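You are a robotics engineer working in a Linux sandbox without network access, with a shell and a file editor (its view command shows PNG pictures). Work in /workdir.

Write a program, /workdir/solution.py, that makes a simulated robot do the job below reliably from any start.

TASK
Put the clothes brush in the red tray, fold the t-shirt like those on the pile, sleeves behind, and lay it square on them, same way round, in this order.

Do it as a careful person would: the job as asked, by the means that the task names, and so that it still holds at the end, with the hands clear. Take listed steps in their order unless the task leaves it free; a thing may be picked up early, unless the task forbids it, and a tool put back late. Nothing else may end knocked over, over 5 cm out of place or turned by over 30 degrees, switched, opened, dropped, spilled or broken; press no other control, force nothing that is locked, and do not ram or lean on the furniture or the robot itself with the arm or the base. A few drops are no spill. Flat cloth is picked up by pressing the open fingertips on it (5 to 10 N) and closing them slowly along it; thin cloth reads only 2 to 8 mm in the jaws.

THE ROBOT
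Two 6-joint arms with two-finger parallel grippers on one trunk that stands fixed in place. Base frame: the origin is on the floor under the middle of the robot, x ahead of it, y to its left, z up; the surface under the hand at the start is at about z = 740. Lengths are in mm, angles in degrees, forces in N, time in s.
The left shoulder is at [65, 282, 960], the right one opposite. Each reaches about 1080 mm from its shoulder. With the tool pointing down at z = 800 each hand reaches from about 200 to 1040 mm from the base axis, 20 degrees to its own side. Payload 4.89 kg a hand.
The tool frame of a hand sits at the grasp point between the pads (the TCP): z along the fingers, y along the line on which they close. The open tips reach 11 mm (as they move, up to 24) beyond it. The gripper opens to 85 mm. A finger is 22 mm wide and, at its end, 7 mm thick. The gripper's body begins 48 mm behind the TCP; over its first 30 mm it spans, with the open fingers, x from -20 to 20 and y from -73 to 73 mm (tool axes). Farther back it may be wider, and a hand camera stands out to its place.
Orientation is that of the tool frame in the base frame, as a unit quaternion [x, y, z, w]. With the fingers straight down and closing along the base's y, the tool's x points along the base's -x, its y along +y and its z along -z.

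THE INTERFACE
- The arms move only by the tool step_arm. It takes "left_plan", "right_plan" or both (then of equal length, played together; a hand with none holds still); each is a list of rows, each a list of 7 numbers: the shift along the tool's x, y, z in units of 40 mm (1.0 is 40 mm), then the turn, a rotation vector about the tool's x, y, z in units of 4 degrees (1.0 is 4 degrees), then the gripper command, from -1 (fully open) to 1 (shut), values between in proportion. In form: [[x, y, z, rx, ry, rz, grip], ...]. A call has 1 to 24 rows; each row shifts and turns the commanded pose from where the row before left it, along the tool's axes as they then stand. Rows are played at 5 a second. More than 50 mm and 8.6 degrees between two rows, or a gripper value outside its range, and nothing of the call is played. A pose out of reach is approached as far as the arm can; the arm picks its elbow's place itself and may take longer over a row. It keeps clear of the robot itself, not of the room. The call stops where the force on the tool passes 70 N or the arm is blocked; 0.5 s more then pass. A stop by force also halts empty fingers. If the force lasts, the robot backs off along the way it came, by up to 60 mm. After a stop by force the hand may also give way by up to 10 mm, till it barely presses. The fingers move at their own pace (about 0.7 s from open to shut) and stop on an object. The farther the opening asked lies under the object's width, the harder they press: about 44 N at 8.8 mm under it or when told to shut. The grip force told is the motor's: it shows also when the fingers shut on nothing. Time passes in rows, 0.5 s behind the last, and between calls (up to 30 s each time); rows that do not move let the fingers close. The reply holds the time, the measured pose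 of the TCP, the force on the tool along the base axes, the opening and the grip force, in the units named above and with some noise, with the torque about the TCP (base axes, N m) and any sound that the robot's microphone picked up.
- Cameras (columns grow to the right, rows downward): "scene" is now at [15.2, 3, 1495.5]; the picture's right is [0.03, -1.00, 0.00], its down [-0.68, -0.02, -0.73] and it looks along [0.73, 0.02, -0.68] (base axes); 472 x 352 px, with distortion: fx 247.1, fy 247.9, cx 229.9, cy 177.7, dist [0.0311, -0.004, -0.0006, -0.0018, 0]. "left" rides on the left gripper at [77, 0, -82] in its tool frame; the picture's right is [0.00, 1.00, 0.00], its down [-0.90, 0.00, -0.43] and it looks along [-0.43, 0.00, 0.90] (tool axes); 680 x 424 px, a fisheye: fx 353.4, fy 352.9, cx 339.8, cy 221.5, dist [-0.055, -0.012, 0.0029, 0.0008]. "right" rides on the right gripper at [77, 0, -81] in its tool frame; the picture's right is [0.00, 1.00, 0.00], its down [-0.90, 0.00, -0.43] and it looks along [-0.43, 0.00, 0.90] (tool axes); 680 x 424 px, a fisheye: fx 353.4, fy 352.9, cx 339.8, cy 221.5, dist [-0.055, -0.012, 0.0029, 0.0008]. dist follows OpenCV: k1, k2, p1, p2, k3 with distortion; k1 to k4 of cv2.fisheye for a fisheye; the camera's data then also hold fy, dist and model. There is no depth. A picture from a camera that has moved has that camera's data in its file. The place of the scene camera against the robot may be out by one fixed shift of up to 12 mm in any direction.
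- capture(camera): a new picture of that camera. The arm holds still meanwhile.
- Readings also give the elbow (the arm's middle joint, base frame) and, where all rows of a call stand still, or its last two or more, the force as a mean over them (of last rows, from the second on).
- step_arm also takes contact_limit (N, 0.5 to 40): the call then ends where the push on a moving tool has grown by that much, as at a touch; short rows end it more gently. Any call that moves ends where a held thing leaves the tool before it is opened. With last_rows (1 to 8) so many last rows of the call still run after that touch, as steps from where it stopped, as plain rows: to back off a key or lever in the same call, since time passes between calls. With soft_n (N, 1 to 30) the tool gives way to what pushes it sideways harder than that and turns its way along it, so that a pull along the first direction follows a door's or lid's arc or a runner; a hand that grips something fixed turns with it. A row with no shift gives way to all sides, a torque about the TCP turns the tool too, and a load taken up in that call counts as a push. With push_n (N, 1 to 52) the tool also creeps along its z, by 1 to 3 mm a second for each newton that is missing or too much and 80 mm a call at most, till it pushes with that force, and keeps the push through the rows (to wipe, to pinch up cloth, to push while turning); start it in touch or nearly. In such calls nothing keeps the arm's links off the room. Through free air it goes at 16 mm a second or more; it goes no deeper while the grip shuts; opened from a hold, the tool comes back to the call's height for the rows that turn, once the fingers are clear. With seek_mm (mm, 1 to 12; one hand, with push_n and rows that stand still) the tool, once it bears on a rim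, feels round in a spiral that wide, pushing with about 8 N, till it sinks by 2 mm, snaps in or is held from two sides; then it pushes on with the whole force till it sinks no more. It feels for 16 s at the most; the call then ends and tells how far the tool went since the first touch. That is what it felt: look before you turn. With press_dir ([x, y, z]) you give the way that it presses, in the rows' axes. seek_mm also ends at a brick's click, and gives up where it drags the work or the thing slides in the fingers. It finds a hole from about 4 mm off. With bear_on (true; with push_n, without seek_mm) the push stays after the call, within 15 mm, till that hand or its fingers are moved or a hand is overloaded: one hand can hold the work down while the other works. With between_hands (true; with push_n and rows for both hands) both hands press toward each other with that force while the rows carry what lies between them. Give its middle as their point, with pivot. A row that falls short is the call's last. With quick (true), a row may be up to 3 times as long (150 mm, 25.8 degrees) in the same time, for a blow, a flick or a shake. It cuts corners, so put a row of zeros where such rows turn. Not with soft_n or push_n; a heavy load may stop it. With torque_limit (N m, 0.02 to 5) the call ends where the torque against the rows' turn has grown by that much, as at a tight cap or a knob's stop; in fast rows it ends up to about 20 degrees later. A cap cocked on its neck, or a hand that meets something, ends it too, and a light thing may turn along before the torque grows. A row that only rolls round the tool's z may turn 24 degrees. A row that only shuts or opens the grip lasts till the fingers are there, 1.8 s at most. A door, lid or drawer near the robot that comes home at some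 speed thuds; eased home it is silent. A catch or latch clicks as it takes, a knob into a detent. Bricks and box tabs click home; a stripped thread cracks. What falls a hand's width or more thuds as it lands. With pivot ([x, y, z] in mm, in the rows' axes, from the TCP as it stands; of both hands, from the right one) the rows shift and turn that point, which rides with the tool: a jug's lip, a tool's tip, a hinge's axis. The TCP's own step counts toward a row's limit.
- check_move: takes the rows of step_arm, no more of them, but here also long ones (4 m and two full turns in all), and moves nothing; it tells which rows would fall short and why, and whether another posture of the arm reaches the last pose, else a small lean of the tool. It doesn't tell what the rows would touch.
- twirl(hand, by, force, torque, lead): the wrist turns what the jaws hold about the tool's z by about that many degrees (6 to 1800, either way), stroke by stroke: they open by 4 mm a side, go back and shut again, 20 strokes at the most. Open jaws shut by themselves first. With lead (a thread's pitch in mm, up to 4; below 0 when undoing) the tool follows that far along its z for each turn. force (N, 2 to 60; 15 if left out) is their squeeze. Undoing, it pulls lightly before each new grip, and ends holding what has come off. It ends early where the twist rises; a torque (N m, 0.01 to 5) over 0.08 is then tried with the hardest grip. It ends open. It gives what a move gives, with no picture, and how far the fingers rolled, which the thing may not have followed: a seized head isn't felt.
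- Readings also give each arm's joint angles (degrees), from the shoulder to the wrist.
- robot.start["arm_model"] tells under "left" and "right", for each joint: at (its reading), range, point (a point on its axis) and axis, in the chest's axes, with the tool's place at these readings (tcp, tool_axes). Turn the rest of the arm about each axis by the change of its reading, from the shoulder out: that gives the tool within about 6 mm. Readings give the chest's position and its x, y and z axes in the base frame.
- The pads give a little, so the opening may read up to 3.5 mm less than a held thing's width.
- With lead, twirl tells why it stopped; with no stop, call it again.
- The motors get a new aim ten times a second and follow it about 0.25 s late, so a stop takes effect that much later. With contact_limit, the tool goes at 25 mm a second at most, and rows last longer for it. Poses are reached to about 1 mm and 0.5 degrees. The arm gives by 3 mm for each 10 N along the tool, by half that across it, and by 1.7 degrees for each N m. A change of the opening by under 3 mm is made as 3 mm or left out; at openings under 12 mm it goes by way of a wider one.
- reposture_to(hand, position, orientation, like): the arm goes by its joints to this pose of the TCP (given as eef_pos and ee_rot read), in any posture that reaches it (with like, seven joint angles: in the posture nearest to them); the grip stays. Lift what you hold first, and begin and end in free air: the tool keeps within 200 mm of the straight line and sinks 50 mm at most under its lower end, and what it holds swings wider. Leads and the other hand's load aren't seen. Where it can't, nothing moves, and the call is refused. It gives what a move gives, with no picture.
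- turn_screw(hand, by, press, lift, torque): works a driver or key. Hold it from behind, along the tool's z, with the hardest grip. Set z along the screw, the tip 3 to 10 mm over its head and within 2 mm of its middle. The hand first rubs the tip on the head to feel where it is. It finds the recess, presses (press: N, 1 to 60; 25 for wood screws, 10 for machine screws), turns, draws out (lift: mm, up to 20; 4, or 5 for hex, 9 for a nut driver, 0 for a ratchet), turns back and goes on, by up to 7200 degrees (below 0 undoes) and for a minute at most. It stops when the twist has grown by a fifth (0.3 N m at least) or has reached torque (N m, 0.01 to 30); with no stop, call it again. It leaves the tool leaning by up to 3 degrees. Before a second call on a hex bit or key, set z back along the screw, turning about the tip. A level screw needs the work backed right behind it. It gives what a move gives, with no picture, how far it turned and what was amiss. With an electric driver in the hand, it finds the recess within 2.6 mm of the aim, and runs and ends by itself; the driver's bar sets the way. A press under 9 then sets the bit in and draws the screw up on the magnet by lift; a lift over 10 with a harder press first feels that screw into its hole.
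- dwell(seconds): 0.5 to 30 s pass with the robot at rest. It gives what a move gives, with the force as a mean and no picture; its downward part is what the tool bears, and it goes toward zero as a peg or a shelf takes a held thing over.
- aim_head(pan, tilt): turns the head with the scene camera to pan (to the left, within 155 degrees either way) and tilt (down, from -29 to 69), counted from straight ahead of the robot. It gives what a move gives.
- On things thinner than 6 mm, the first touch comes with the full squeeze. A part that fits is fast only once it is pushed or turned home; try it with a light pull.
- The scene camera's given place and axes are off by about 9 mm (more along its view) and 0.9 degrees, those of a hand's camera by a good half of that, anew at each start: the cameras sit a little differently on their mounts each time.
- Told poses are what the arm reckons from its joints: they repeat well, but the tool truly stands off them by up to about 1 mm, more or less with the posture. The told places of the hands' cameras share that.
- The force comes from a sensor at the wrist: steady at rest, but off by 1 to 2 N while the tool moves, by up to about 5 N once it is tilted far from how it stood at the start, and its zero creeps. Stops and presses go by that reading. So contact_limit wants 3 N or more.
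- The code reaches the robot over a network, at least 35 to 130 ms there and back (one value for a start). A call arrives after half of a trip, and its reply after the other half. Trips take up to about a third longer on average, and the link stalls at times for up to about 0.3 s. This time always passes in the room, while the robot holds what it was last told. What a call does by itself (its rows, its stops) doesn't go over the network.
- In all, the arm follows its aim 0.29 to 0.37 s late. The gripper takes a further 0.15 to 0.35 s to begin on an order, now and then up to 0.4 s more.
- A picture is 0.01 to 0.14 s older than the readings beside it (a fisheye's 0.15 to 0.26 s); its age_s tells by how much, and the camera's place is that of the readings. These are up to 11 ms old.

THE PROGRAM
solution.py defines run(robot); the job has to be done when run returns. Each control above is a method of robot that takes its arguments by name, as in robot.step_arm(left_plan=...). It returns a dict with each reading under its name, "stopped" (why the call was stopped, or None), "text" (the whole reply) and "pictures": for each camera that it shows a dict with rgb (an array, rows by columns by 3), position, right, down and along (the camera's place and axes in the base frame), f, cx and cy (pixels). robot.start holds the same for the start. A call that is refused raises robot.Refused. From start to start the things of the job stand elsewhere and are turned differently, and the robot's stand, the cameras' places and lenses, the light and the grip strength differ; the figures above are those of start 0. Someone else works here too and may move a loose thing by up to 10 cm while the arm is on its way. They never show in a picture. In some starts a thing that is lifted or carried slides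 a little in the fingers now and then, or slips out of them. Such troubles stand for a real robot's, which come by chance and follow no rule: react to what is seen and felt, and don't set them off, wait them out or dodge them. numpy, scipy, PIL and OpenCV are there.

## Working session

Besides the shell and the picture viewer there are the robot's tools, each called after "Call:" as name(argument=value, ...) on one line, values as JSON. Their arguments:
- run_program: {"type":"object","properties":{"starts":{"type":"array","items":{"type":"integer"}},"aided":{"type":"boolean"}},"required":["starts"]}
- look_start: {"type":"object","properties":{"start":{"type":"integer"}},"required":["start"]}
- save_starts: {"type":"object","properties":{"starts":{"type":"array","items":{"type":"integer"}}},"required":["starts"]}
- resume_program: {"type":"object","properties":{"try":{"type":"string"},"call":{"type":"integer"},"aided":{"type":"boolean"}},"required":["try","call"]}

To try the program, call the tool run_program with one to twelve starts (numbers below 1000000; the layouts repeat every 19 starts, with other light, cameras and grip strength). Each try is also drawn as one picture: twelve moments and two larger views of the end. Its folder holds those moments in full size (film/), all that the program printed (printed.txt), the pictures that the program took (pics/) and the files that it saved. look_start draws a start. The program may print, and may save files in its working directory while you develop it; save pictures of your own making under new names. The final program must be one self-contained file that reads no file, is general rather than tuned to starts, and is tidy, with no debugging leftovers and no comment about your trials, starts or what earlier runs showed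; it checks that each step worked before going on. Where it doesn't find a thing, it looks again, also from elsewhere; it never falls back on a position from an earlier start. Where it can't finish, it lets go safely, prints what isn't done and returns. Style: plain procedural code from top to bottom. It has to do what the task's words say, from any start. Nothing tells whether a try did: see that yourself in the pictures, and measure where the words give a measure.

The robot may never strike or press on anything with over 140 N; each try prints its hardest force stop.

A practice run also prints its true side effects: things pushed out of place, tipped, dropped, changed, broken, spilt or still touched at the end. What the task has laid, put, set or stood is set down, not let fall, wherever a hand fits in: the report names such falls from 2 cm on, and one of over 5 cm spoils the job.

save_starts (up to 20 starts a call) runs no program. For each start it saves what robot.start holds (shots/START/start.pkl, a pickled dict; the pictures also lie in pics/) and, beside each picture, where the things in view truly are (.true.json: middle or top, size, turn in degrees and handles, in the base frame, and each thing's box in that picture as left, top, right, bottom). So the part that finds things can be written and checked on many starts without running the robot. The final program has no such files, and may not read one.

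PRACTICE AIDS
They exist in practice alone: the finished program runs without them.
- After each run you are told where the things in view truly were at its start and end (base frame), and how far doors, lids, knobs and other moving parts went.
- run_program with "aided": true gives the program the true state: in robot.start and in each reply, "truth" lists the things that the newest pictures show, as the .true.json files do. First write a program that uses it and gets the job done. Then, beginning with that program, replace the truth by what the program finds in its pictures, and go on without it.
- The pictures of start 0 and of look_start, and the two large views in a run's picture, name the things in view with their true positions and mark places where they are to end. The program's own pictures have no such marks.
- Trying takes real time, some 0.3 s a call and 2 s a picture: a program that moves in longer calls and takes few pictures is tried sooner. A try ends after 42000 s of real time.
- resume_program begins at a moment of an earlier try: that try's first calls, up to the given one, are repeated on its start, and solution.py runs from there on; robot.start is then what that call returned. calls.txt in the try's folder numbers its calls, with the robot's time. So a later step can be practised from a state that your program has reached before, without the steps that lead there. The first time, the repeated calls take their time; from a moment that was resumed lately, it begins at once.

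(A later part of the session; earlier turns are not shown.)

```bash
cd /workdir/dev && cat vis.py
```

```text
TABLE = 740.0
EDGE = 605.0
PILE_TOP = 779.0
GRID = 3.0
DOT_HUES = ((300, 355), (5, 36), (38, 75), (100, 160), (208, 250))
PILE = {"half": (182.0, 137.0), "round": 14.0, "top": 777.0, "foot": 745.0, "taper": 0.0}
TRAY = {"half": (92.0, 57.0), "round": 14.0, "top": 774.0, "foot": 742.0, "taper": 9.0}
BRUSH = {"half": (58.0, 18.5), "round": 18.0, "top": 805.0, "foot": 795.0, "taper": 0.0}
NECKLINE = np.array([(-76, -230), (-48, -170), (-14, -88), (-2, -74), (-14, -57), (-22, -30), (-24, 5), (-18, 48)], float)
HEM_CORNER = np.array([(0, 330), (0, 0), (230, -6)], float)
TIPPED_BRUSH = {"half": (56.0, 8.0), "round": 7.0, "top": 815.0, "foot": 785.0, "taper": 0.0}


def hsv_of(pic):
    if "hsv" not in pic:
        pic["hsv"] = cv2.split(cv2.cvtColor(cv2.GaussianBlur(pic["rgb"].astype(np.float32) / 255, (0, 0), 0.8), cv2.COLOR_RGB2HSV))
    return pic["hsv"]


def teal(pic):
    hue, sat, val = hsv_of(pic)
    return ndimage.binary_opening((hue > 150) & (hue < 199) & (sat > 0.25) & (sat * val > 0.025), np.ones((2, 2)))


def cloth(pic):
    """Teal fabric with its print."""
    return ndimage.binary_fill_holes(ndimage.binary_closing(np.pad(teal(pic), 3, "edge"), iterations=2))[3:-3, 3:-3]


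def red(pic):
    hue, sat, val = hsv_of(pic)
    return ndimage.binary_fill_holes(((hue < 18) | (hue > 345)) & (sat > 0.55) & (val > 0.12))


def brown(pic):
    hue, sat, val = hsv_of(pic)
    wood = (hue > 3) & (hue < 36) & (val > 0.08)
    return ndimage.binary_fill_holes(wood & np.where(cloth(pic), sat > 0.3, (sat > 0.42) & (hue < 29)) & ~ndimage.binary_opening(red(pic), iterations=12))


def hidden(pic):
    """Pixels that show the hand's own fingers or lie outside the lens."""
    if "hidden" not in pic:
        v, u = np.indices(pic["rgb"].shape[:2])
        out = np.zeros(v.shape, np.uint8)
        if pic["model"] == "fisheye":
            out[np.hypot(u - pic["cx"], v - pic["cy"]) > 0.95 * pic["f"]] = 1
            p, R, half = pic["tool"]
            reach = 27 - 0.3 * half
            for s in (-1, 1):
                for x, ys, zs in ((14, (half - 2, half + 13), (-25, reach)), (17, (half - 2, half + 32), (-50, reach - 44)), (20, (-2, 75), (-60, -46))):
                    box = np.array([(a, s * b, c) for a in (-x, x) for b in ys for c in zs])
                    cv2.fillConvexPoly(out, cv2.convexHull(project(pic, p + box @ R.T, 1.5).astype(np.int32)), 1)
        out[:2] = out[-2:] = out[:, :2] = out[:, -2:] = 1
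        pic["hidden"] = out > 0
    return pic["hidden"]


def sample(mask, uv, outside=False):
    u, v = np.rint(uv[..., 0]).astype(int), np.rint(uv[..., 1]).astype(int)
    inside = (u >= 0) & (v >= 0) & (u < mask.shape[1]) & (v < mask.shape[0])
    return np.where(inside, mask[np.clip(v, 0, mask.shape[0] - 1), np.clip(u, 0, mask.shape[1] - 1)], outside)


def ground(z, mm=4.0):
    """Points of a level grid over the table."""
    x, y = np.meshgrid(np.arange(440, 1300, mm), np.arange(-700, 1000, mm), indexing="ij")
    return np.stack([x, y, np.full_like(x, z)], -1)


def outline(pic, mask, z):
    """The mask's rim where it is seen against the background, as points at the height z."""
    rims, _ = cv2.findContours(cv2.resize(mask.astype(np.uint8), None, fx=3, fy=3, interpolation=cv2.INTER_NEAREST), cv2.RETR_EXTERNAL, cv2.CHAIN_APPROX_NONE)
    uv = (np.vstack([r[::3, 0] for r in rims if len(r) > 60] + [np.zeros((1, 2))]) - 1) / 3
    uv = uv[~sample(ndimage.binary_dilation(hidden(pic), iterations=3), uv, True)]
    return on_level(pic, uv, z)[:, :2] if len(uv) else np.zeros((0, 2))


def local(P, pose):
    """Points in the axes of a pose (x, y, azimuth)."""
    return (P[..., :2] - pose[:2]) @ rot(Z, pose[2])[:2, :2]


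def world(pose, a, b, z=TABLE):
    return vec(pose[0], pose[1], z) + a * heading(pose[2]) + b * heading(pose[2] + 90)


def outside_of(P, pose, half, radius):
    """How far points lie outside a rectangle with round corners."""
    d = np.abs(local(P, pose)) - half + radius
    return np.linalg.norm(np.maximum(d, 0), axis=-1) + np.minimum(d.max(-1), 0) - radius


def find(pic, mask, shape, near=None):
    """Pose (x, y, azimuth) of a thing of known shape that shows as the mask, or None."""
    half, mm = np.array(shape["half"]), 4.0 if shape["half"][0] > 80 else 2.0
    G = ground(shape["top"], mm)
    if near is not None:
        i, j = np.nonzero(np.abs(G[..., :2] - near[:2]).max(-1) < half[0] + 190)
        G = G[i.min():i.max(), j.min():j.max()]
    uv = project(pic, G)
    seen = ~sample(hidden(pic), uv, True)
    vote = np.where(seen, 2.0 * sample(mask, uv) - 1, 0).astype(np.float32)
    n = int(np.hypot(*half) * 1.25 / mm)
    K = np.stack(np.meshgrid(*[np.arange(-n, n + 1) * mm] * 2, indexing="ij"), -1)
    best = (-9, None)
    for az in np.arange(-90, 90, 7.5):
        d = outside_of(K, vec(0, 0, az), half, shape["round"])
        inner, band = d < 0, (d > 0.08 * half[1]) & (d < 0.35 * half[1])
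        score = cv2.filter2D(vote, -1, (inner / inner.sum() - 0.6 * band / band.sum()).astype(np.float32), borderType=cv2.BORDER_CONSTANT)
        at = np.unravel_index(score.argmax(), score.shape)
        best = max(best, (score[at], (*G[at][:2], az)))
    if best[0] < 0.8:
        return None
    pose = np.array(best[1])
    if shape is PILE:
        pose[2] = collar_way(pic, pose)
    rim = rim_rays(pic, mask, shape, pose)
    if len(rim) < 30:
        return None
    fit = optimize.least_squares(lambda q: np.append(misfit(pic["position"], rim, shape, q) - q[3], 0.1 * np.sqrt(len(rim)) * q[3]), np.append(pose, 0), loss="soft_l1", f_scale=1.5)
    S["fit"] = (best[0], np.median(np.abs(fit.fun)), fit.x[3])
    return fit.x[:3]


def pile_in(pic):
    return find(pic, cloth(pic), PILE, S.get("pile"))


def tray_in(pic):
    """The tray's pose and whether the brush lies in it, or None."""
    pose = find(pic, red(pic), TRAY)
    if pose is None:
        return None
    hue = hsv_of(pic)[0]
    a, b = np.meshgrid(np.arange(-72, 73, 3.0), np.arange(-40, 41, 3.0))
    return pose, sample((hue > 11) & (hue < 36), project(pic, world(pose, a[..., None], b[..., None], 770))).mean() > 0.07


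def brush_in(pic):
    """The brush's pose and the level that it lies on, upright or on its side, or None."""
    for shape in (BRUSH, TIPPED_BRUSH):
        for level in (PILE_TOP, TABLE):
            pose = find(pic, brown(pic), {**shape, "top": shape["top"] + level - PILE_TOP, "foot": shape["foot"] + level - PILE_TOP})
            if pose is not None and (outside_of(pose, S["pile"], PILE["half"], 0) < 0) == (level == PILE_TOP):
                return pose, level
    return None


def collar_way(pic, pose):
    """Azimuth of a folded shirt's collar end: the white lettering lies in the other half."""
    hue, sat, val = hsv_of(pic)
    a, b = np.meshgrid(np.arange(-130, 131, 3.0), np.arange(-90, 91, 3.0))
    uv = project(pic, world(pose, a[..., None], b[..., None], PILE["top"]))
    white = sample((sat < 0.25) & (val > np.median(sample(val, uv))) & ~hidden(pic), uv)
    return (pose[2] + (180 if white.sum() > 60 and a[white].mean() > 0 else 0) + 180) % 360 - 180


def rim_rays(pic, mask, shape, pose):
    """Sight lines to the part of the mask's rim that belongs to a thing at about this pose."""
    P = outline(pic, mask, shape["top"])
    P = P[np.abs(outside_of(P, pose, shape["half"], shape["round"])) < 12 + 0.2 * shape["half"][1]]
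    if shape is PILE:
        P = P[local(P, pose)[:, 0] < 135]
    return np.column_stack([P, np.full(len(P), shape["top"])]) - pic["position"]


def misfit(eye, rim, shape, pose):
    """How far sight lines pass outside a thing."""
    top, foot = (eye + rim * (shape[k] - eye[2]) / rim[:, 2:] for k in ("top", "foot"))
    half = np.array(shape["half"])
    return np.minimum(outside_of(top, pose, half, shape["round"]), outside_of(foot, pose, half - shape["taper"], shape["round"]))


def calibrate(h, masker, shape, pose):
    """Find how a hand's camera really sits on its mount, from several views of one rigid thing."""
    views = []
    for back, side, rise, spin in ((70, 0, 110, 0), (30, 60, 300, 85), (0, -50, 130, -70), (30, -60, 300, -85), (150, 0, 350, 0)):
        go({h: within(h, vec(pose[0] - back, pose[1] + side, shape["top"] + rise), tool(0, 10, spin)), "step": 130}, {h: (), "rows": 2})
        pic = look(h)
        pose = find(pic, masker(pic), shape, pose) if not views else pose
        if pose is None:
            return
        views.append((pic, rim_rays(pic, masker(pic), shape, pose)[::2]))

    def errors(q):
        out = [q[:3] / 3.0, q[3:6] / 0.3, q[9:] / 3.0]
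        for pic, rim in views:
            eye, turn = remount(pic, q[:6])
            e = misfit(eye, rim @ turn.T, shape, q[6:9]) - q[9] - q[10] * np.linalg.norm(rim, axis=1) / pic["f"]
            out.append(np.sign(e) * np.sqrt(np.log1p(e * e)) * 8 / np.sqrt(len(rim) + 16))
        return np.concatenate(out)

    fit = optimize.least_squares(errors, np.concatenate([np.zeros(6), pose, np.zeros(2)]))
    print("calibrated", h, fit.x.round(1), "cost", round(fit.cost, 1))
    if np.abs(fit.x[:3]).max() < 20 and np.abs(fit.x[3:6]).max() < 1.6:
        S["mount"][h] = fit.x[:6]


def pile_cover(pic):
    """Where the pile shows in a picture."""
    a, b, z = np.meshgrid(np.linspace(-200, 200, 9), np.linspace(-155, 155, 9), [738, 785])
    uv = project(pic, world(S["pile"], a[..., None], b[..., None], 0) + z[..., None] * Z, 1.5).reshape(-1, 2)
    uv = uv[uv[:, 0] > -900]
    cover = np.zeros(pic["rgb"].shape[:2], np.uint8)
    if len(uv) > 2:
        cv2.fillConvexPoly(cover, cv2.convexHull(uv.astype(np.int32)), 1)
    return ndimage.binary_dilation(cover, iterations=2 if pic["model"] == "fisheye" else 6)


def largest(mask):
    labels, n = ndimage.label(mask)
    return labels == np.bincount(labels.ravel(), minlength=2)[1:].argmax() + 1


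def shirt_map(pic, z=TABLE + 4):
    """A grid over the table, the part of it that the shirt covers, and the part that can't be seen."""
    G = ground(z, GRID)
    G = G[G[:, 0, 0] > EDGE - 20]
    uv = project(pic, G)
    unseen = sample(hidden(pic) | pile_cover(pic), uv, True)
    return G, largest(ndimage.binary_opening(sample(cloth(pic), uv) & ~unseen)), unseen


def nearest(P, p):
    return P[np.argmin(np.linalg.norm(P - p, axis=1))]


def farthest(P, way):
    """The tip of the points that lies farthest along a way."""
    reach = P @ way
    return nearest(P, P[reach > reach.max() - 4].mean(0))


def well_inside(G, shirt, p, margin):
    """The point nearest to p that lies this far inside the shirt's outline."""
    inner = ndimage.distance_transform_edt(shirt) * GRID > margin
    if not inner.any():
        raise Trouble("too little of the shirt is seen")
    q = nearest(G[inner], p)
    return p if np.linalg.norm(q - p) < GRID else q


def edge_along(P, origin, way):
    """Where a line from the origin along a way leaves the points."""
    on_line = P[np.linalg.norm(np.cross(P - origin, way), axis=1) < 2 * GRID]
    if not len(on_line):
        raise Trouble("the shirt's edge isn't seen")
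    return origin + way * np.max((on_line - origin) @ way)


def trace(line):
    """Points along a polyline, denser where its corners are close, and their normals to the left."""
    P = np.vstack([np.linspace(a, b, max(5, int(np.linalg.norm(b - a) / 14)), endpoint=False) for a, b in zip(line, line[1:])])
    d = np.gradient(P, axis=0)
    return P, d[:, ::-1] * (-1, 1) / np.linalg.norm(d, axis=1, keepdims=True)


def on_cloth(pose, a, b):
    """Like world, for a pose whose fourth number is the shear of the fabric."""
    return world(pose, a, b + pose[3] * a)


def match(pic, line, az, spread, tolerance):
    """Pose of a piece of the shirt's outline, which has the cloth on its left and is turned to about az; or None."""
    G, shirt, unseen = shirt_map(pic)
    rim = shirt & ndimage.binary_dilation(~shirt & ~unseen)
    if not rim.any():
        return None
    distance = ndimage.distance_transform_edt(~rim)
    depth = GRID * ndimage.gaussian_filter(np.where(shirt, 0.5 + distance, 0.5 - distance), 0.6)
    P, normal = trace(line)

    def at(grid, Q):
        return ndimage.map_coordinates(grid, np.moveaxis((Q[..., :2] - G[0, 0, :2]) / GRID, -1, 0), order=1, mode="nearest")

    def errors(q):
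        Q = on_cloth(q, P[:, :1], P[:, 1:])
        e = np.where(at(1.0 * unseen, Q) > 0.5, 4.0, at(depth, Q))
        return np.append(5 * np.sign(e) * np.sqrt(np.log1p(e * e / 25)), 60 * q[3])

    spots, guesses = G[distance < 3][::3, :2], []
    for turn in np.arange(az - spread, az + spread + 1, 3.0):
        cost = sum(np.minimum(np.abs(at(depth, spots[:, None] + (P + inset * normal) @ rot(Z, turn)[:2, :2].T) - inset), 9).mean(1) for inset in (-6, 6))
        guesses.append((cost.min(), (*spots[cost.argmin()], turn, 0.0)))
    fits = [optimize.least_squares(errors, guess, x_scale=(1, 1, 0.5, 0.01)) for _, guess in sorted(guesses)[:10]]
    fit = min(fits, key=lambda f: f.cost)
    rms = np.sqrt(np.mean(fit.fun**2))
    print("  match", fit.x.round(2), "rms", rms.round(1), "others", sorted({round(float(np.sqrt(np.mean(f.fun**2))), 1) for f in fits})[1:4])
    S["match"] = fit.x
    return fit.x if rms < tolerance else None


def print_pose(pic, z, where):
    """Pose of the row of five dots on the chest: their middle and the way to the collar. where tells the points to search."""
    hue, sat, val = hsv_of(pic)
    G = ground(z, 2.0)
    uv = project(pic, G)
    chest = sample(cloth(pic) & ~hidden(pic) & (sat > 0.3), uv) & where(G)
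    hues = sample(hue, uv, 0.0)
    places, dots = [], []
    for place, (low, high) in zip((2, 1, 0, -1, -2), DOT_HUES):
        dot = largest(ndimage.binary_opening(chest & ((hues - low) % 360 < (high - low) % 360), iterations=2))
        if 250 < 4 * dot.sum() < 1400:
            places.append(place)
            dots.append(G[dot].mean(0))
    if len(dots) < 3:
        return None
    left, middle = np.polyfit(places, dots, 1)
    error = np.linalg.norm(np.outer(places, left) + middle - dots, axis=1).max()
    print("  dots", places, middle.round(), "pitch", np.linalg.norm(left).round(1), "error", error.round(1))
    if not 21 < np.linalg.norm(left) < 33 or error > 11:
        return None
    return vec(*middle[:2], azimuth(left) - 90)


def shows_print(pic, collar):
    """Whether the chest under this collar shows the dots and the lettering."""
    hue, sat, val = hsv_of(pic)
    a, b = np.meshgrid(np.arange(-290, -170, 2.0), np.arange(-90, 40, 2.0))
    uv = project(pic, world(collar, a[..., None], b[..., None], TABLE + 4))
    share = sample(cloth(pic) & ~teal(pic) & ~hidden(pic) & (val > np.median(sample(val, uv))), uv).mean()
    print("  print share", share.round(3))
    return share > 0.03


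def hanging_points(pic, top):
    """The cloth that hangs under the point top, as points on the upright plane through it."""
    v, u = np.nonzero(largest(ndimage.binary_opening(cloth(pic) & ~pile_cover(pic), iterations=2)))
    if len(u) < 200:
        raise Trouble("the shirt isn't seen hanging")
    d = rays(pic, np.stack([u, v], -1))
    return pic["position"] + d * (top[0] - pic["position"][0]) / d[:, :1]


def lowest_of(P):
    return P[P[:, 2] < P[:, 2].min() + 8].mean(0)


def print_share(pic):
    """How much of the shirt in view is covered by the coloured dots and the lettering."""
    hue, sat, val = hsv_of(pic)
    shirt = ndimage.binary_erosion(largest(cloth(pic) & ~pile_cover(pic)), iterations=3)
    return (shirt & ~teal(pic) & (val > np.median(val[shirt]))).sum() / max(shirt.sum(), 1)
```

```bash
cd /workdir/dev && cat rig.py unf.py
```

```text
REST = {"left": (vec(560, 520, 1080), tool(0, 10), OPEN), "right": (vec(560, -480, 1080), tool(0, 10), OPEN)}


def hover(h, spot, az=0.0, height=250.0):
    """Where a hand that is turned to the azimuth az sees a spot of the table, clear of its own fingers."""
    p = vec(spot[0], spot[1], TABLE + height)
    for _ in range(8):
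        R = within(h, p, tool(az))[1]
        eye, sight = p + R @ vec(77, 0, -82), R @ vec(-0.23, 0, 1)
        p[:2] += 0.35 * (spot[:2] - (eye + sight * (TABLE - eye[2]) / sight[2])[:2])
    return (*within(h, p, tool(az)), OPEN)


def view(h, spot, height=430.0, az=0.0):
    go({h: hover(h, spot, az, height), "step": 130}, {h: (), "rows": 1})
    return look(h)


def search(finder, hand, spot, height=430.0):
    """Look for a thing at a spot, then all over the table."""
    for h, where in [(hand, spot)] + [(h, (850, y * SIDE[h])) for y in (400, 50, 700) for h in HANDS]:
        found = finder(view(h, where, height))
        if found is not None:
            return found
        go({h: REST[h] for h in HANDS})
        height = 430.0
    raise Trouble("a thing isn't found")


def square(az):
    return (az + 90) % 180 - 90


def lower_to_touch(h, z):
    """Set down what the hand holds; it should touch with the hand at about the height z."""
    go({h: (vec(*pos(h)[:2], z + 8),), "step": 25})
    go({h: (vec(*pos(h)[:2], z - 12),)}, contact_limit=4)


def let_go(h, width, rise=110):
    go({h: (None, None, gap(width)), "rows": 1}, {h: (pos(h) + 40 * Z,), "step": 40}, {h: (pos(h) + rise * Z,)})


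def drag(h, p, az, grip, shift, force):
    """Press the fingertips on the point p of a thing and slide it over the table."""
    R = within(h, p + 80 * Z, tool(az), heading(az + 90))[1]
    go({h: (p + 80 * Z, R, grip)}, {h: (p + 32 * Z,), "step": 30}, {h: (p + (8 if grip == OPEN else 24) * Z,), "step": 8})
    go({h: (), "rows": 2}, {h: (pos(h) + shift + 3 * unit(shift),), "step": 18}, push_n=force, press_dir=list(-R[2]))
    say("dragged")
    note(S["robot"].step_arm(**{h + "_plan": rows_for(h, [(pos(h) + 30 * Z, R, grip)])}))


def grip_brush(h, pose, level):
    p = vec(*pose[:2], level + 25)
    go({h: (*within(h, p + 80 * Z, tool(square(pose[2])), heading(pose[2] + 90)), gap(72))}, {h: (p + 32 * Z,), "step": 35})
    go({h: (p,)}, contact_limit=8)
    go({h: (None, None, gap(24)), "rows": 1})
    if not 26 < opening(h) < 50:
        raise Trouble("the brush isn't in the hand")
    S["brush_grip"] = pos(h)[2] - level


def pass_brush():
    """Carry the brush low over the table to where the left hand reaches it."""
    p, under = pos("right"), S["brush_grip"]
    go({"right": (p + 18 * Z,), "step": 18}, {"right": (vec(672, p[1], p[2] + 18), tool(75)), "step": 50}, {"right": (vec(672, -140, TABLE + under + 22), tool(90)), "step": 50},
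       {"right": (vec(675, 120, TABLE + under + 22), tool(60)), "step": 60}, {"right": (vec(690, 200, TABLE + under + 20), tool(30)), "step": 50})
    lower_to_touch("right", TABLE + under)
    let_go("right", 70)


def set_brush_in(tray):
    p, under = pos("left"), S["brush_grip"]
    go({"left": (p + 50 * Z,), "step": 30}, {"left": (world(tray, 0, 6, p[2] + 50), tool(square(tray[2]))), "step": 50})
    go({"left": (world(tray, 0, 6, TABLE + under - 8),)}, contact_limit=4)
    if pos("left")[2] > TABLE + under + 14:
        go({"left": (pos("left") + 20 * Z,)}, {"left": (p + 50 * Z,), "step": 50})
        lower_to_touch("left", p[2])
    let_go("left", 52, 60)


def brush_to_tray(brush, level):
    for attempt in range(8):
        h = "left" if brush[1] > 50 else "right"
        print("brush", brush.round(), level, truth("clothes brush"))
        try:
            if level == TABLE and outside_of(brush, S["pile"], PILE["half"], 0) < 55:
                drag(h, vec(*brush[:2], TABLE + 38), square(brush[2]), SHUT, 45 * unit(vec(*(brush - S["pile"])[:2], 0)), 6)
            else:
                grip_brush(h, brush, level)
                pass_brush() if h == "right" else set_brush_in(S["tray"])
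        except Trouble as trouble:
            say(str(trouble))
            let_go(h, 72)
        spot = pos(h)
        if h == "left":
            S["tray"], filled = search(tray_in, "left", S["tray"], 300)
            if filled:
                return
        elif spot[1] > 50:
            go({"right": REST["right"], "step": 130})
        brush, level = search(brush_in, "left" if spot[1] > 50 else "right", spot, 260)
    raise Trouble("the brush isn't in the tray")


def move_tray(goal):
    """Slide the tray by its right wall."""
    for attempt in range(3):
        tray = S["tray"]
        go({"left": (world(tray, 0, -52, 840), tool(tray[2]), gap(32))}, {"left": (world(tray, 0, -52, 803),), "step": 30})
        go({"left": (world(tray, 0, -52, 783),)}, contact_limit=8)
        go({"left": (None, None, SHUT), "rows": 1})
        try:
            if holds("left"):
                go({"left": (world(goal, 0, -52, 785), tool(goal[2])), "step": 50})
        except Trouble as trouble:
            say(str(trouble))
        let_go("left", 32)
        S["tray"], filled = search(tray_in, "left", pos("left"), 300)
        print("tray", S["tray"].round(), filled)
        if np.linalg.norm((S["tray"] - goal)[:2]) < 20:
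            return
    raise Trouble("the tray can't be moved")


SHOULDER_Y = 0.0


def tr(tag):
    t = truth()
    if t:
        f = lambda k: np.round(t[k]).astype(int).tolist()
        print("  truth", tag, "H1 H2 S1 S2", f("own_corners"), "neck", f("neck"), "open", t["lies_open"], "top", t["top_z"], "corners", f("corners"))


def carry(h, x, y, z):
    """A pose for a hand that holds cloth, with the pinched ridge pointing at the other hand."""
    return within(h, vec(x, y, z), tool(-90 * SIDE[h]))


def stretch(width, x, y, z, step=100):
    return {**{h: carry(h, x, y + 0.5 * width * SIDE[h], z) for h in HANDS}, "step": step}


def tighten(most):
    """Move the hands apart till the cloth between them pulls; returns the width at which it is just straight."""
    way = unit(pos("left") - pos("right"))
    before = span()
    go({**{h: (pos(h) + 0.5 * most * SIDE[h] * way,) for h in HANDS}, "step": 5}, contact_limit=3)
    print("  tightened", round(before), "to", round(span()))
    say("taut")
    return span() - 10


def holds(h):
    return S["grip"][h] == SHUT and opening(h) > 0.6


def pinch(spots, width=50.0, level=TABLE, force=7.0):
    """Press the fingertips on the cloth and close them along it. spots: hand -> (point, azimuth of the ridge)."""
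    poses = {}
    for h, (p, az) in spots.items():
        p = vec(p[0], p[1], level + 8)
        R = within(h, p + 50 * Z, tool(az), heading(az + 90))[1]
        poses[h] = (p - 21 * R[:, 2] + 11 * np.hypot(R[0, 2], R[1, 2]) * Z, R)
    print("  pinch", {h: (p.round(), round(az)) for h, (p, az) in spots.items()})
    go({h: (p + 50 * Z, R, gap(width)) for h, (p, R) in poses.items()}, {**poses, "step": 30})
    grips = [gap(width)] * 3 + list(np.linspace(gap(width), SHUT, 4)[1:])
    t = S["last"]["clock"]
    note(S["robot"].step_arm(**{h + "_plan": [[0, 0, 0, 0, 0, 0, float(g)] for g in grips] for h in spots}, push_n=force))
    S["grip"].update({h: SHUT for h in spots})
    say(f"pinched in {S['last']['clock'] - t:.1f}")
    return all(holds(h) for h in spots)


def let_fall(*hands):
    """Frames in which hands let go of the cloth and rise clear of it."""
    low = {h: vec(*pos(h)[:2], max(pos(h)[2] - 50, min(pos(h)[2], TABLE + 60))) for h in hands}
    return [{**{h: (low[h], None, OPEN) for h in hands}, "rows": 3}, {h: (pos(h) + 100 * Z - 40 * X,) for h in hands}]


def take_tip(h, az, pic=None):
    """Pinch the tip of the shirt that points away from the azimuth az. The hand already hovers near it."""
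    for attempt in range(4):
        G, shirt, unseen = shirt_map(look(h) if attempt or pic is None else pic)
        tr("tip")
        P = G[shirt & (G[..., 0] > EDGE + 15)]
        if len(P) < 150:
            go({h: hover(h, pos(h), az, 430)})
            continue
        tip = farthest(P, -heading(az))
        if np.linalg.norm(G[unseen] - tip, axis=1).min() < 12 and attempt < 2:
            go({h: hover(h, tip - 50 * heading(az), az, 300)})
            continue
        inward = unit(P[np.linalg.norm(P - tip, axis=1) < 60].mean(0) - tip)
        if pinch({h: (tip + 24 * inward, az + np.clip(wrap(azimuth(inward) - az), -40, 40))}):
            return
        go({h: (pos(h) + 30 * Z, None, gap(40))}, {h: hover(h, tip, az)})
    raise Trouble("the shirt's tip can't be pinched")


def take_tail():
    """Hang the shirt from the right hand, draw it out over the table, and pinch its far end with the left."""
    top, p, q = vec(720, 140, 1570), pos("right"), pos("left")
    frames = [{"right": carry("right", 0.5 * (p[0] + top[0]), 0.7 * p[1] + 0.3 * top[1], 1150), "step": 120}, {"right": carry("right", *top), "left": REST["left"], "step": 130}]
    if holds("left"):
        frames = [{"right": (p + 40 * Z,), "left": (q - 60 * Z + 40 * unit(p - q), None, OPEN), "rows": 3}, {**frames[0], "left": (q + 120 * Z - 60 * X,)}, frames[1]]
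    go(*frames)
    low = lowest_of(hanging_points(look("scene"), top + 20 * X))
    tr("hang")
    length = np.clip(top[2] - low[2] + 30, 300, 780)
    print("  hang", low.round(), round(length))
    go({"right": carry("right", 740, top[1] - 15, TABLE + length + 15), "step": 130}, {"right": carry("right", 755, top[1] - 0.6 * length, TABLE + 0.6 * length), "step": 100},
       {"right": carry("right", 760, top[1] - length - 40, 890), "left": hover("left", vec(750, top[1] - 50, 0), -90), "step": 100})
    take_tip("left", -90)


def lay_from_both():
    """Hang the shirt between the hands and lay it down away from the robot; the right hand lets go and looks."""
    width, y = span(), 200.0
    print("SPAN", round(width))
    go(stretch(width - 40, 720, 0.3 * (pos("left") + pos("right"))[1], 1000), stretch(width, 660, y, 1380), {"left": (), "rows": 1})
    low = lowest_of(hanging_points(look("scene"), vec(670, 0, 0)))
    tr("diagonal")
    drop = np.clip(1380 - low[2] + 25, 300, 620)
    print("  low", low.round(), round(drop))
    go(stretch(width, 665, y, TABLE + drop + 10), stretch(width, 990, y, TABLE + max(drop - 290, 130), 70), stretch(width - 10, 990, y, TABLE + 130, 70))
    go(*let_fall("right"), {"right": hover("right", vec(750, y - 110, 0), 0, 330), "step": 130}, {"right": (), "rows": 1})
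    return look("right")


def take_side():
    """Pass the shirt's tips between the hands till the left holds a corner of the hem and the right the shoulder above it."""
    go({"left": REST["left"], "right": hover("right", vec(800, 0, 0), 0, 330), "step": 130})
    pic = None
    for turn in range(8):
        take_tip("right", 0, pic)
        take_tail()
        wide = span() > 620
        pic = lay_from_both()
        tr("laid")
        collar = match(pic, NECKLINE, -135, 39, 2.8)
        if wide and collar is not None:
            spot = world(collar, -86, -195)
            if pinch({"right": (spot, azimuth(pos("left") - spot))}):
                return
            go({"right": (pos("right") + 30 * Z, None, gap(40))}, {"right": hover("right", spot)})
            pic = None
    raise Trouble("the shirt doesn't open out")


def hang_sideways(x, slack):
    """Lift the shirt by the two points in the hands till it hangs free at x; returns the width of the hold."""
    width, middle = min(span(), 580) - slack, 0.5 * (pos("left") + pos("right"))
    y = SHOULDER_Y + 285
    go(stretch(width, max(middle[0], 800), 0.5 * (middle[1] + y), 1000), stretch(width, x, y, TABLE + 640))
    return tighten(670 - width)


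def lay_flat():
    """Lay the shirt out from the hold along one side, so that it turns over, and let go of it."""
    width = hang_sideways(600, 40)
    look("scene"); tr("sideways")
    y = SHOULDER_Y + width / 2
    go(stretch(width, 555, y, TABLE + 560), stretch(width, 555, y, TABLE + 440, 60), stretch(width, 680, y, TABLE + 410, 50), stretch(width, 1020, y, TABLE + 135, 50), stretch(width, 1030, y, TABLE + 70, 35))
    go(*let_fall(*HANDS), {"left": hover("left", vec(770, y + 250, 0), 0, 330), "right": hover("right", vec(790, SHOULDER_Y + 50, 0), 0, 330), "step": 130}, {"left": (), "rows": 1})


def take_fold_line():
    """Turn the shirt over till it lies flat and face up, and pinch both ends of its near fold line."""
    for turn in range(4):
        lay_flat()
        hem = match(look("left"), HEM_CORNER, -90, 21, 4.0)
        pic = look("right")
        tr("flat")
        collar = match(pic, NECKLINE, -90, 24, 2.8)
        if hem is None or collar is None:
            raise Trouble("the shirt doesn't lie flat")
        print("  hem from collar", local(hem, collar).round(), "from hem", local(collar, hem).round())
        face_up = shows_print(pic, collar)
        spots = (on_cloth(hem, 26, 91), world(collar, -61, -141)) if face_up else (on_cloth(hem, 26, 32), world(collar, -86, -195))
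        az = azimuth(spots[1] - spots[0])
        if not pinch({"left": (spots[0], az), "right": (spots[1], az + 180)}):
            raise Trouble("the shirt's side isn't in the hands")
        if face_up:
            return
    raise Trouble("the shirt's print doesn't show")
```

```bash
cd /workdir/dev && cat fold.py e8.py mk.sh lg.sh last.py tools.py mock.py; ls /workdir/runs/016_start1 /workdir/runs/016_start1/pics /workdir/runs/016_start1/film
```

```text
WIDTH, LENGTH = 282.0, 366.0
STRIP_X = 778.0


def fold_sides():
    """From the hold along one fold line, lay the far side down on its face and turn back over it."""
    far, near = STRIP_X + WIDTH / 2, STRIP_X - WIDTH / 2
    width = hang_sideways(far - 230, 25)
    look("scene"); tr("line")

    def line_at(x, height, step):
        return stretch(width, x, SHOULDER_Y + 10 + width / 2, TABLE + height, step)

    go(line_at(far - 225, 540, 60), line_at(far - 215, 515, 20), line_at(far - 65, 388, 40), line_at(far + 40, 294, 30))
    look("scene"); tr("turn")
    go(line_at(near + 14, 28, 35))
    look("scene"); tr("down")
    go({**{h: (pos(h) - 14 * X, None, gap(40)) for h in HANDS}, "rows": 3}, {**{h: (pos(h) - 20 * X + 70 * Z,) for h in HANDS}, "step": 35})


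def measure_strip():
    go({"left": hover("left", vec(STRIP_X - 40, 300, 0), 0, 430), "right": REST["right"], "step": 130}, {"left": (), "rows": 1})
    pic = look("left")
    tr("strip")
    G, shirt, unseen = shirt_map(pic, TABLE + 7)
    P = G[shirt]
    ys = np.arange(P[:, 1].min() + 70, P[:, 1].max() - 40, GRID)
    ends = np.array([(row.min(), row.max()) for row in (P[np.abs(P[:, 1] - y) < GRID, 0] for y in ys)])
    slope, middle = np.polyfit(ys, ends.mean(1), 1)
    up = unit(vec(-slope, -1, 0))
    top = edge_along(P, vec(middle + slope * ys[0], ys[0], TABLE + 7), up)
    pose = vec(*top[:2], azimuth(up))
    tips = local(P, pose)[:, 0].max()
    S["strip"] = vec(*world(pose, tips, 0)[:2], pose[2])
    Q = local(P, S["strip"])
    S["edges"] = np.percentile(Q[np.abs(Q[:, 0] + LENGTH) < 20, 1], (0, 100))
    chest = print_pose(pic, TABLE + 9, lambda G: outside_of(G, S["pile"], (200, 155), 10) > 0)
    print("  strip", S["strip"].round(1), "length", np.ptp(Q[:, 0]).round(), "widths", np.ptp(ends, axis=1)[::20].round(), "edges", S["edges"].round(),
          "chest", None if chest is None else (local(chest, S["strip"]).round(), wrap(chest[2] - pose[2]).round()))


def see_pile():
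    pic = view("right", S["pile"][:2] - (70, 0))
    pose = find(pic, cloth(pic), PILE, S["pile"])
    print("  pile", pose, [(t["centre"], square(t["yaw"] + 90)) for t in S["shot"].get("truth") or [] if t["name"] == "folded teal t-shirt"])
    if pose is None:
        raise Trouble("the pile isn't seen")
    S["pile"] = pose
    return pose


def fetch_pile():
    """Press the open fingertips on the pile and slide it to where both hands reach all of it."""
    S["home"] = pose = see_pile()
    corners = np.array([world(vec(725, 0, pose[2]), a, 143) for a in np.linspace(-186, 186, 20)])
    goal = vec(725, S["strip"][1] - 22 - corners[corners[:, 0] > 610, 1].max())
    for attempt in range(3):
        shift = vec(*(goal - pose[:2]), 0)
        if np.linalg.norm(shift) < 16:
            return
        drag("right", world(pose, 15, 0, 777), pose[2], OPEN, shift, 14)
        S["pile"] = vec(*goal, pose[2])
        pose = see_pile()


def across(centre, az, half, z, lean=0.0, step=100):
    """Both hands at the ends of the cross fold; the collar lies toward the azimuth az."""
    side = heading(az + 90)
    return {**{h: (vec(*centre[:2], z) + SIDE[h] * half * side, rot(side, -lean) @ tool(az + 90)) for h in HANDS}, "step": step}


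def lay_on_pile():
    """Lift the strip by its cross fold and lay it on the pile, collar end first, with the hem under it."""
    strip, pile, top = S["strip"], S["pile"], 779.0
    right, left = S["edges"]
    spots = {"left": world(strip, -LENGTH - 3, left - 17), "right": world(strip, -LENGTH - 3, right + 17)}
    go({"right": (vec(640, 100, 980), tool(0), gap(50)), "left": (vec(880, 400, 980), tool(0), gap(50))})
    if not pinch({h: (spots[h], strip[2] + 90) for h in HANDS}):
        raise Trouble("the cross fold isn't in the hands")
    half, middle = span() / 2, (pos("left") + pos("right")) / 2
    high = top + LENGTH + 25
    go(across(middle, strip[2], half, 800, 0, 30), across(middle - 130 * Y, -85, half, 950, 0, 60), across(vec(770, 130), -65, half, high, 0, 60))
    put_on_pile(half)


def put_on_pile(half):
    pile, top = S["pile"], 779.0
    high = top + LENGTH + 25
    start, end = world(pile, 200, 0), world(pile, -172, 0)
    go(across(vec(780, -40), -45, half, high, 0, 70), across(0.5 * (start[:2] + (780, -40)), 0.5 * pile[2] - 20, half, high, 0, 70), across(start, pile[2], half, high, 30, 45), {"left": (), "rows": 3})
    look("scene"); tr("package")
    go(across(start, pile[2], half, top + LENGTH + 2, 30, 15), across(0.5 * (start + end), pile[2], half, top + 0.5 * LENGTH + 10, 35, 35), across(end, pile[2], half, top + 32, 35, 35))
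    say("laid")
    back = -heading(pile[2])
    go({**{h: (pos(h) + 5 * Z, None, gap(28)) for h in HANDS}, "rows": 3}, {**{h: (pos(h) + 25 * back + 30 * Z,) for h in HANDS}, "step": 15},
       {h: (pos(h) + 15 * back + 120 * Z,) for h in HANDS}, {"left": REST["left"], "step": 130})


def check_stack():
    pile = S["pile"]
    pic = view("right", pile[:2] - (70, 0))
    tr("stack")
    chest = print_pose(pic, 790, lambda G: outside_of(G, pile, (200, 155), 10) < 0)
    print("  stack", pile.round(1), "chest", None if chest is None else (local(chest, pile).round(), wrap(chest[2] - pile[2]).round()))
    view("right", pile[:2] + (60, 0), 300)


def return_pile():
    """Push the pile back to its place with the tips of the open fingers, along its own axes."""
    for attempt in range(3):
        pose = S["pile"]
        a, b = local(S["home"], pose)
        if np.hypot(a, b) < 18:
            return
        for way, half, length in ((pose[2] - 90, 143, -b), (pose[2], 186, a)):
            if length > 10:
                d, R = heading(way), tool(way, 10)
                p = vec(*pose[:2], 747.5) - half * d - 11 * R[:, 2] - 10 * d
                go({"right": (p - 35 * d + 110 * Z, R, OPEN)}, {"right": (p - 35 * d,), "step": 40}, {"right": (p + length * d,), "step": 20},
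                   {"right": (p + (length - 30) * d,), "step": 30}, {"right": (p + (length - 40) * d + 110 * Z,)})
                pose = pose + vec(*(length * d)[:2], 0)
        S["pile"] = pose
        see_pile()
    tr("home")


def return_tray():
    go({"right": REST["right"], "step": 130})
    S["tray"] = search(tray_in, "left", S["tray"], 300)[0]
    move_tray(S["tray_home"])
    go({"left": REST["left"]})
    look("scene"); tr("end")


def survey():
    S["pile"] = search(pile_in, "right", (850, -370))
    brush, level = search(brush_in, "right", S["pile"])
    calibrate("right", brown, BRUSH, brush)
    S["pile"] = search(pile_in, "right", S["pile"][:2] - (70, 0))
    tray = search(tray_in, "left", (800, 430))[0]
    calibrate("left", red, TRAY, tray)
    S["tray"] = search(tray_in, "left", tray, 300)[0]
    print("found", S["pile"], S["tray"])
    brush_to_tray(*search(brush_in, "right", brush, 300))
    S["tray_home"] = S["tray"]
    move_tray(vec(740, 880, 10))


def run(robot):
    import pickle, glob, traceback
    np.set_printoptions(suppress=True, linewidth=200)
    begin(robot)
    steps = [survey, take_side, take_fold_line, fold_sides, measure_strip, fetch_pile, lay_on_pile, check_stack, return_pile, return_tray]
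    key = lambda: np.array([S["last"]["clock"], *pos("left"), *pos("right")])
    first = 0
    if robot.start["clock"] > 1:
        saved = min((pickle.load(open(f, "rb")) for f in glob.glob("/workdir/dev/state/*.pkl")), key=lambda d: np.abs(d["key"] - key()).sum())
        print("resumed", saved["step"], (saved["key"] - key()).round(1), saved["run"])
        S.update(saved["S"])
        first = [f.__name__ for f in steps].index(saved["step"])
        for h, m in S["mount"].items():
            print("calibrated", h, m.round(2))
    import os
    try:
        for f in steps[first:]:
            print("STEP", f.__name__, "clock", S["last"]["clock"], "real", round(time.time() - S["t0"]))
            name = os.path.basename(os.getcwd())
            pickle.dump({"key": key(), "step": f.__name__, "run": name, "S": {k: v for k, v in S.items() if k not in ("robot", "last", "shot", "t0")}}, open(f"/workdir/dev/state/{name}_{f.__name__}.pkl", "wb"))
            f()
            if f.__name__ == STOP:
                break
    except Trouble as e:
        say("TROUBLE " + str(e))
        look("scene"); tr("trouble")
    except Exception:
        print(traceback.format_exc())


STOP = ""
#!/bin/bash
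cd /workdir/dev; cat "$@" > ../solution.py; python3 -m py_compile ../solution.py
#!/bin/bash
for d in "$@"; do echo "== $d"; grep -v "^   rows.* $" /workdir/runs/$d/log.txt | grep -v "^.hover\|^calibrated\|^found\|^relay\|changed by as much" | sed 's/\.[0-9]\([],]\)/\1/g; s/F \[[^]]*\] //g; s/ corners.*//; s/, /,/g; s/H1 H2 S1 S2//; s/real [0-9]* //' | cut -c1-150; done
import sys,glob,os
from tools import *
# last.py cols scale run:from:to ...
cols=int(sys.argv[1]); sc=float(sys.argv[2]); ims=[]
for a in sys.argv[3:]:
    r,i,j=(a.split(':')+['',''])[:3]
    fs=sorted(glob.glob(f'/workdir/runs/{r}/pics/*.png'))
    for f in fs[int(i) if i else None:int(j) if j else None]:
        n=os.path.basename(f)[:-4]; im=cv2.imread(f)
        if 'scene' not in n: im=im[::-1,::-1]
        k=sc*(424/352 if 'scene' in n else 1)
        im=cv2.resize(im,None,fx=k,fy=k,interpolation=cv2.INTER_AREA)
        cv2.putText(im,r[4:]+' '+n,(3,12),0,0.45,(0,255,255),1); ims.append(im)
cv2.imwrite('/workdir/v/a.png',tile(ims,cols))
import json, numpy as np, cv2
exec(open('/workdir/dev/base.py').read()); exec(open('/workdir/dev/cam.py').read())
import builtins
print=builtins.print
exec(open('/workdir/dev/vis.py').read())
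def load(path,cal=True):
    path = path.replace('.png','')
    d = json.load(open(path+'.json'))
    for k in ('position','right','down','along','dist'): d[k]=np.array(d[k],float)
    d['rgb']=cv2.imread(path+'.png')[...,::-1].copy()
    if d['model']=='fisheye':
        import os,glob
        o=85
        run=os.path.dirname(os.path.dirname(path))
        if os.path.exists(run+'/tools.txt') and '000_' not in os.path.basename(path):
            fs=[f[:-4] for f in sorted(glob.glob(run+'/pics/*.png')) if 'scene' not in f and '/000_' not in f]
            os_=[float(l.split()[1]) for l in open(run+'/tools.txt')]
            fs=fs[len(fs)-len(os_):]
            if path in fs: o=os_[fs.index(path)]
        y=d['right']; z=unit(0.9026*d['along']-0.4305*d['down']); x=np.cross(y,z)
        R=np.stack([x,y,z],1); d['tool']=(d['position']-R@vec(77,0,-82),R,o/2)
        h='left' if 'left' in os.path.basename(path) else 'right'
        if cal and os.path.exists(run+'/log.txt'):
            for l in open(run+'/log.txt'):
                if l.startswith('calibrated '+h):
                    m=np.array(l[l.index('[')+1:l.index(']')].split(),float)[:6]
                    d['position'],T=remount(d,m)
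                    for k in ('right','down','along'): d[k]=T@d[k]
    return d
def ortho(pic,z=740,x0=400,x1=1400,y0=-700,y1=700,mm=2.0):
    X,Y=np.meshgrid(np.arange(x1,x0,-mm),np.arange(y1,y0,-mm),indexing='ij')
    uv=project(pic,np.stack([X,Y,np.full_like(X,z)],-1)).astype(np.float32)
    return cv2.remap(pic['rgb'],uv[...,0],uv[...,1],cv2.INTER_CUBIC)
def grid(im,x0=400,x1=1400,y0=-700,y1=700,mm=2.0,st=100):
    im=im.copy()
    for x in range(int(np.ceil(x0/st))*st,int(x1),st):
        r=int((x1-x)/mm); im[r:r+1,::4]=(255,255,0); cv2.putText(im,str(x),(2,r-2),0,0.35,(255,255,0))
    for y in range(int(np.ceil(y0/st))*st+ (st if y0%st==0 else 0),int(y1),st):
        c=int((y1-y)/mm); im[::4,c:c+1]=(255,255,0); cv2.putText(im,str(y),(c+2,10),0,0.35,(255,255,0))
    return im
def save(path,im): cv2.imwrite(path,np.ascontiguousarray(im[...,::-1]))
def tile(ims,cols):
    h=max(i.shape[0] for i in ims); w=max(i.shape[1] for i in ims)
    ims=[np.pad(i,((0,h-i.shape[0]),(0,w-i.shape[1]),(0,0))) for i in ims]
    while len(ims)%cols: ims.append(np.zeros_like(ims[0]))
    return np.vstack([np.hstack(ims[r:r+cols]) for r in range(0,len(ims),cols)])
"""Kinematic stand-in with painted pictures, to catch coding and reach errors before a slow run."""
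import sys, os, json, pickle, builtins
os.chdir('/tmp'); open('log.txt','w').close()
exec(open('/workdir/solution.py').read())
say0=print
print=builtins.print
np.set_printoptions(suppress=True, linewidth=200)
start=pickle.load(open('/workdir/shots/0/start.pkl','rb'))
half=[(-24,0),(-22,30),(-14,57),(-1,74),(-14,88),(-48,170),(-76,230),(-171,350),(-279,287),(-274,238),(-665,232)]
SHAPE=np.array(half[::-1]+[(a,-b) for a,b in half[1:]],float)
STRIP=np.array([(-665,141),(-20,141),(0,75),(-18,40),(-18,-40),(0,-75),(-20,-141),(-665,-141)],float)
PILEP=np.array([(-360,137),(-20,137),(0,75),(-18,40),(-18,-40),(0,-75),(-20,-137),(-360,-137)],float)
class Mock:
    class Refused(Exception): pass
    def __init__(s):
        s.start=start; s.P={h:np.array(start[h+'_eef_pos'],float) for h in HANDS}; s.R={h:Rot.from_quat(start[h+'_ee_rot']).as_matrix() for h in HANDS}
        s.o={h:85 for h in HANDS}; s.t=0; s.things=[]; s.scene=None
    def reply(s):
        r={'clock':round(s.t,1),'stopped':None,'text':''}
        for h in HANDS: r.update({h+'_eef_pos':s.P[h].round(1).tolist(),h+'_ee_rot':Rot.from_matrix(s.R[h]).as_quat(),h+'_opening':s.o[h],h+'_wrist_force':[0,0,0]})
        return r
    def step_arm(s,quick=False,**kw):
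        for h in HANDS:
            rows=kw.get(h+'_plan')
            if not rows: continue
            assert len(rows)<=24
            if 'contact_limit' in kw: rows=rows[:len(rows)//2+1]
            for r in rows:
                r=np.array(r); k=3 if quick else 1
                assert np.linalg.norm(r[:3])*40<=50*k+1e-6 and np.linalg.norm(r[3:6])*4<=8.6*k+1e-6,r
                assert not (quick and 'push_n' in kw)
                s.P[h]=s.P[h]+s.R[h]@r[:3]*40; s.R[h]=s.R[h]@Rot.from_rotvec(np.radians(4*r[3:6])).as_matrix()
                s.o[h]=max(4,(1-r[6])*42.5)
                j,m=arm_joints(h,s.P[h],s.R[h])
                if m<0 or abs(j[5])>165 or not 20<j[4]<160 or j[2]>150: print('   !!',h,s.P[h].round(),j.round(),round(m))
            n=len(rows)
        s.t+=0.2*n+0.6
        if 'left_plan' in kw and 'right_plan' in kw: assert len(kw['left_plan'])==len(kw['right_plan'])
        print('   ->',*(f"{h[0]} {s.P[h].round()} tilt {np.degrees(np.arccos(np.clip(-s.R[h][2,2],-1,1))):.0f} j7 {arm_joints(h,s.P[h],s.R[h])[0][5]:.0f}" for h in HANDS),'t',round(s.t))
        return s.reply()
    def capture(s,camera):
        if camera=='scene':
            pic=json.load(open(s.scene+'.json')); pic={k:np.array(v) if isinstance(v,list) else v for k,v in pic.items()}; pic['rgb']=cv2.imread(s.scene+'.png')[...,::-1].copy()
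        else:
            pic=dict(start['pictures'][camera]); R=s.R[camera]
            pic.update(position=s.P[camera]+R@vec(77,0,-82),right=R[:,1],down=R@unit(vec(-.9,0,-.43)),along=R@unit(vec(-.43,0,.9)))
            im=np.full((424,680,3),(190,175,150),np.uint8)
            for shape,pose,z in s.things:
                def poly(Q,c):
                    Q=np.vstack([np.linspace(a,b,12) for a,b in zip(Q,np.roll(Q,-1,0))])
                    uv=project(pic,world(pose,Q[:,:1],Q[:,1:],z),1.55); uv=uv[uv[:,0]>-900]
                    if len(uv)>2: cv2.fillPoly(im,[uv.astype(np.int32)],c)
                poly(shape,(60,150,160))
                t=np.linspace(0,6.28,10)
                for k,c in zip((2,1,0,-1,-2),((230,80,160),(240,130,60),(245,215,60),(60,180,100),(60,110,230))): poly(np.stack([-200+19*np.cos(t),27*k+10*np.sin(t)],1),c)
                poly(np.array([(-235,-70),(-235,70),(-260,70),(-260,-70.)]),(235,235,235))
            pic['rgb']=im
        return {**s.reply(),'pictures':{camera:pic}}
def truth(*a): return None
for way in (1,-1):
    m=Mock(); begin(m); S['pile']=vec(930,-380,-12 if way>0 else 18); S['mount']={}
    pile=lambda p:(PILEP,vec(*world(p,180,0)[:2],p[2]),777)
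    def step(f,things=(),scene='/workdir/runs/010_start7/pics/084_scene'):
        print('STEP',f.__name__); m.things=[pile(S['pile']),*things]; m.scene=scene; f()
    go(stretch(710,750,-250,900)); go({h:(None,None,SHUT) for h in HANDS})
    real_tail=take_tail
    def take_tail():
        real_tail(); go({'left':carry('left',750,100,770),'right':carry('right',760,-620,890)}); m.things=[pile(S['pile']),(SHAPE,vec(800,-40,-141),744)]
    step(take_side,[(SHAPE,vec(800,-40,-141),744)])
    take_tail=real_tail
    step(take_fold_line,[(SHAPE,vec(880,-50,-90+way*3),744)])
    step(fold_sides)
    step(measure_strip,[(STRIP,vec(772,-42,-88),747)])
    real_see=see_pile
    def see_pile():
        global n
        n+=1
        if n==2: S['pile']=vec(715,-235,S['pile'][2])
        if n==3: S['pile']=S['home']+(3,3,0)
        m.things=[pile(S['pile'])]
        return real_see()
    n=0
    step(fetch_pile); step(lay_on_pile); step(check_stack); step(return_pile)
    see_pile=real_see
/workdir/runs/016_start1:
calls.txt
film
film.png
log.txt
pics
printed.txt
solution.py
tools.txt

/workdir/runs/016_start1/film:
00_0s.png
01_16s.png
02_28s.png
03_45s.png
04_65s.png
05_82s.png
06_93s.png
07_106s.png
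08_123s.png
09_140s.png
10_157s.png
11_173s.png

/workdir/runs/016_start1/pics:
000_left.json
000_left.png
000_right.json
000_right.png
000_scene.json
000_scene.png
002_right.json
002_right.png
004_right.json
004_right.png
007_right.json
007_right.png
009_right.json
009_right.png
012_right.json
012_right.png
014_right.json
014_right.png
016_right.json
016_right.png
019_right.json
019_right.png
021_left.json
021_left.png
023_left.json
023_left.png
026_left.json
026_left.png
028_left.json
028_left.png
030_left.json
030_left.png
033_left.json
033_left.png
035_left.json
035_left.png
038_right.json
038_right.png
051_left.json
051_left.png
061_left.json
061_left.png
070_left.json
070_left.png
073_right.json
073_right.png
079_scene.json
079_scene.png
081_left.json
081_left.png
087_scene.json
087_scene.png
091_right.json
091_right.png
096_scene.json
096_scene.png
098_left.json
098_left.png
103_scene.json
103_scene.png
106_right.json
106_right.png
113_scene.json
113_scene.png
116_left.json
116_left.png
117_right.json
117_right.png
118_scene.json
118_scene.png
```

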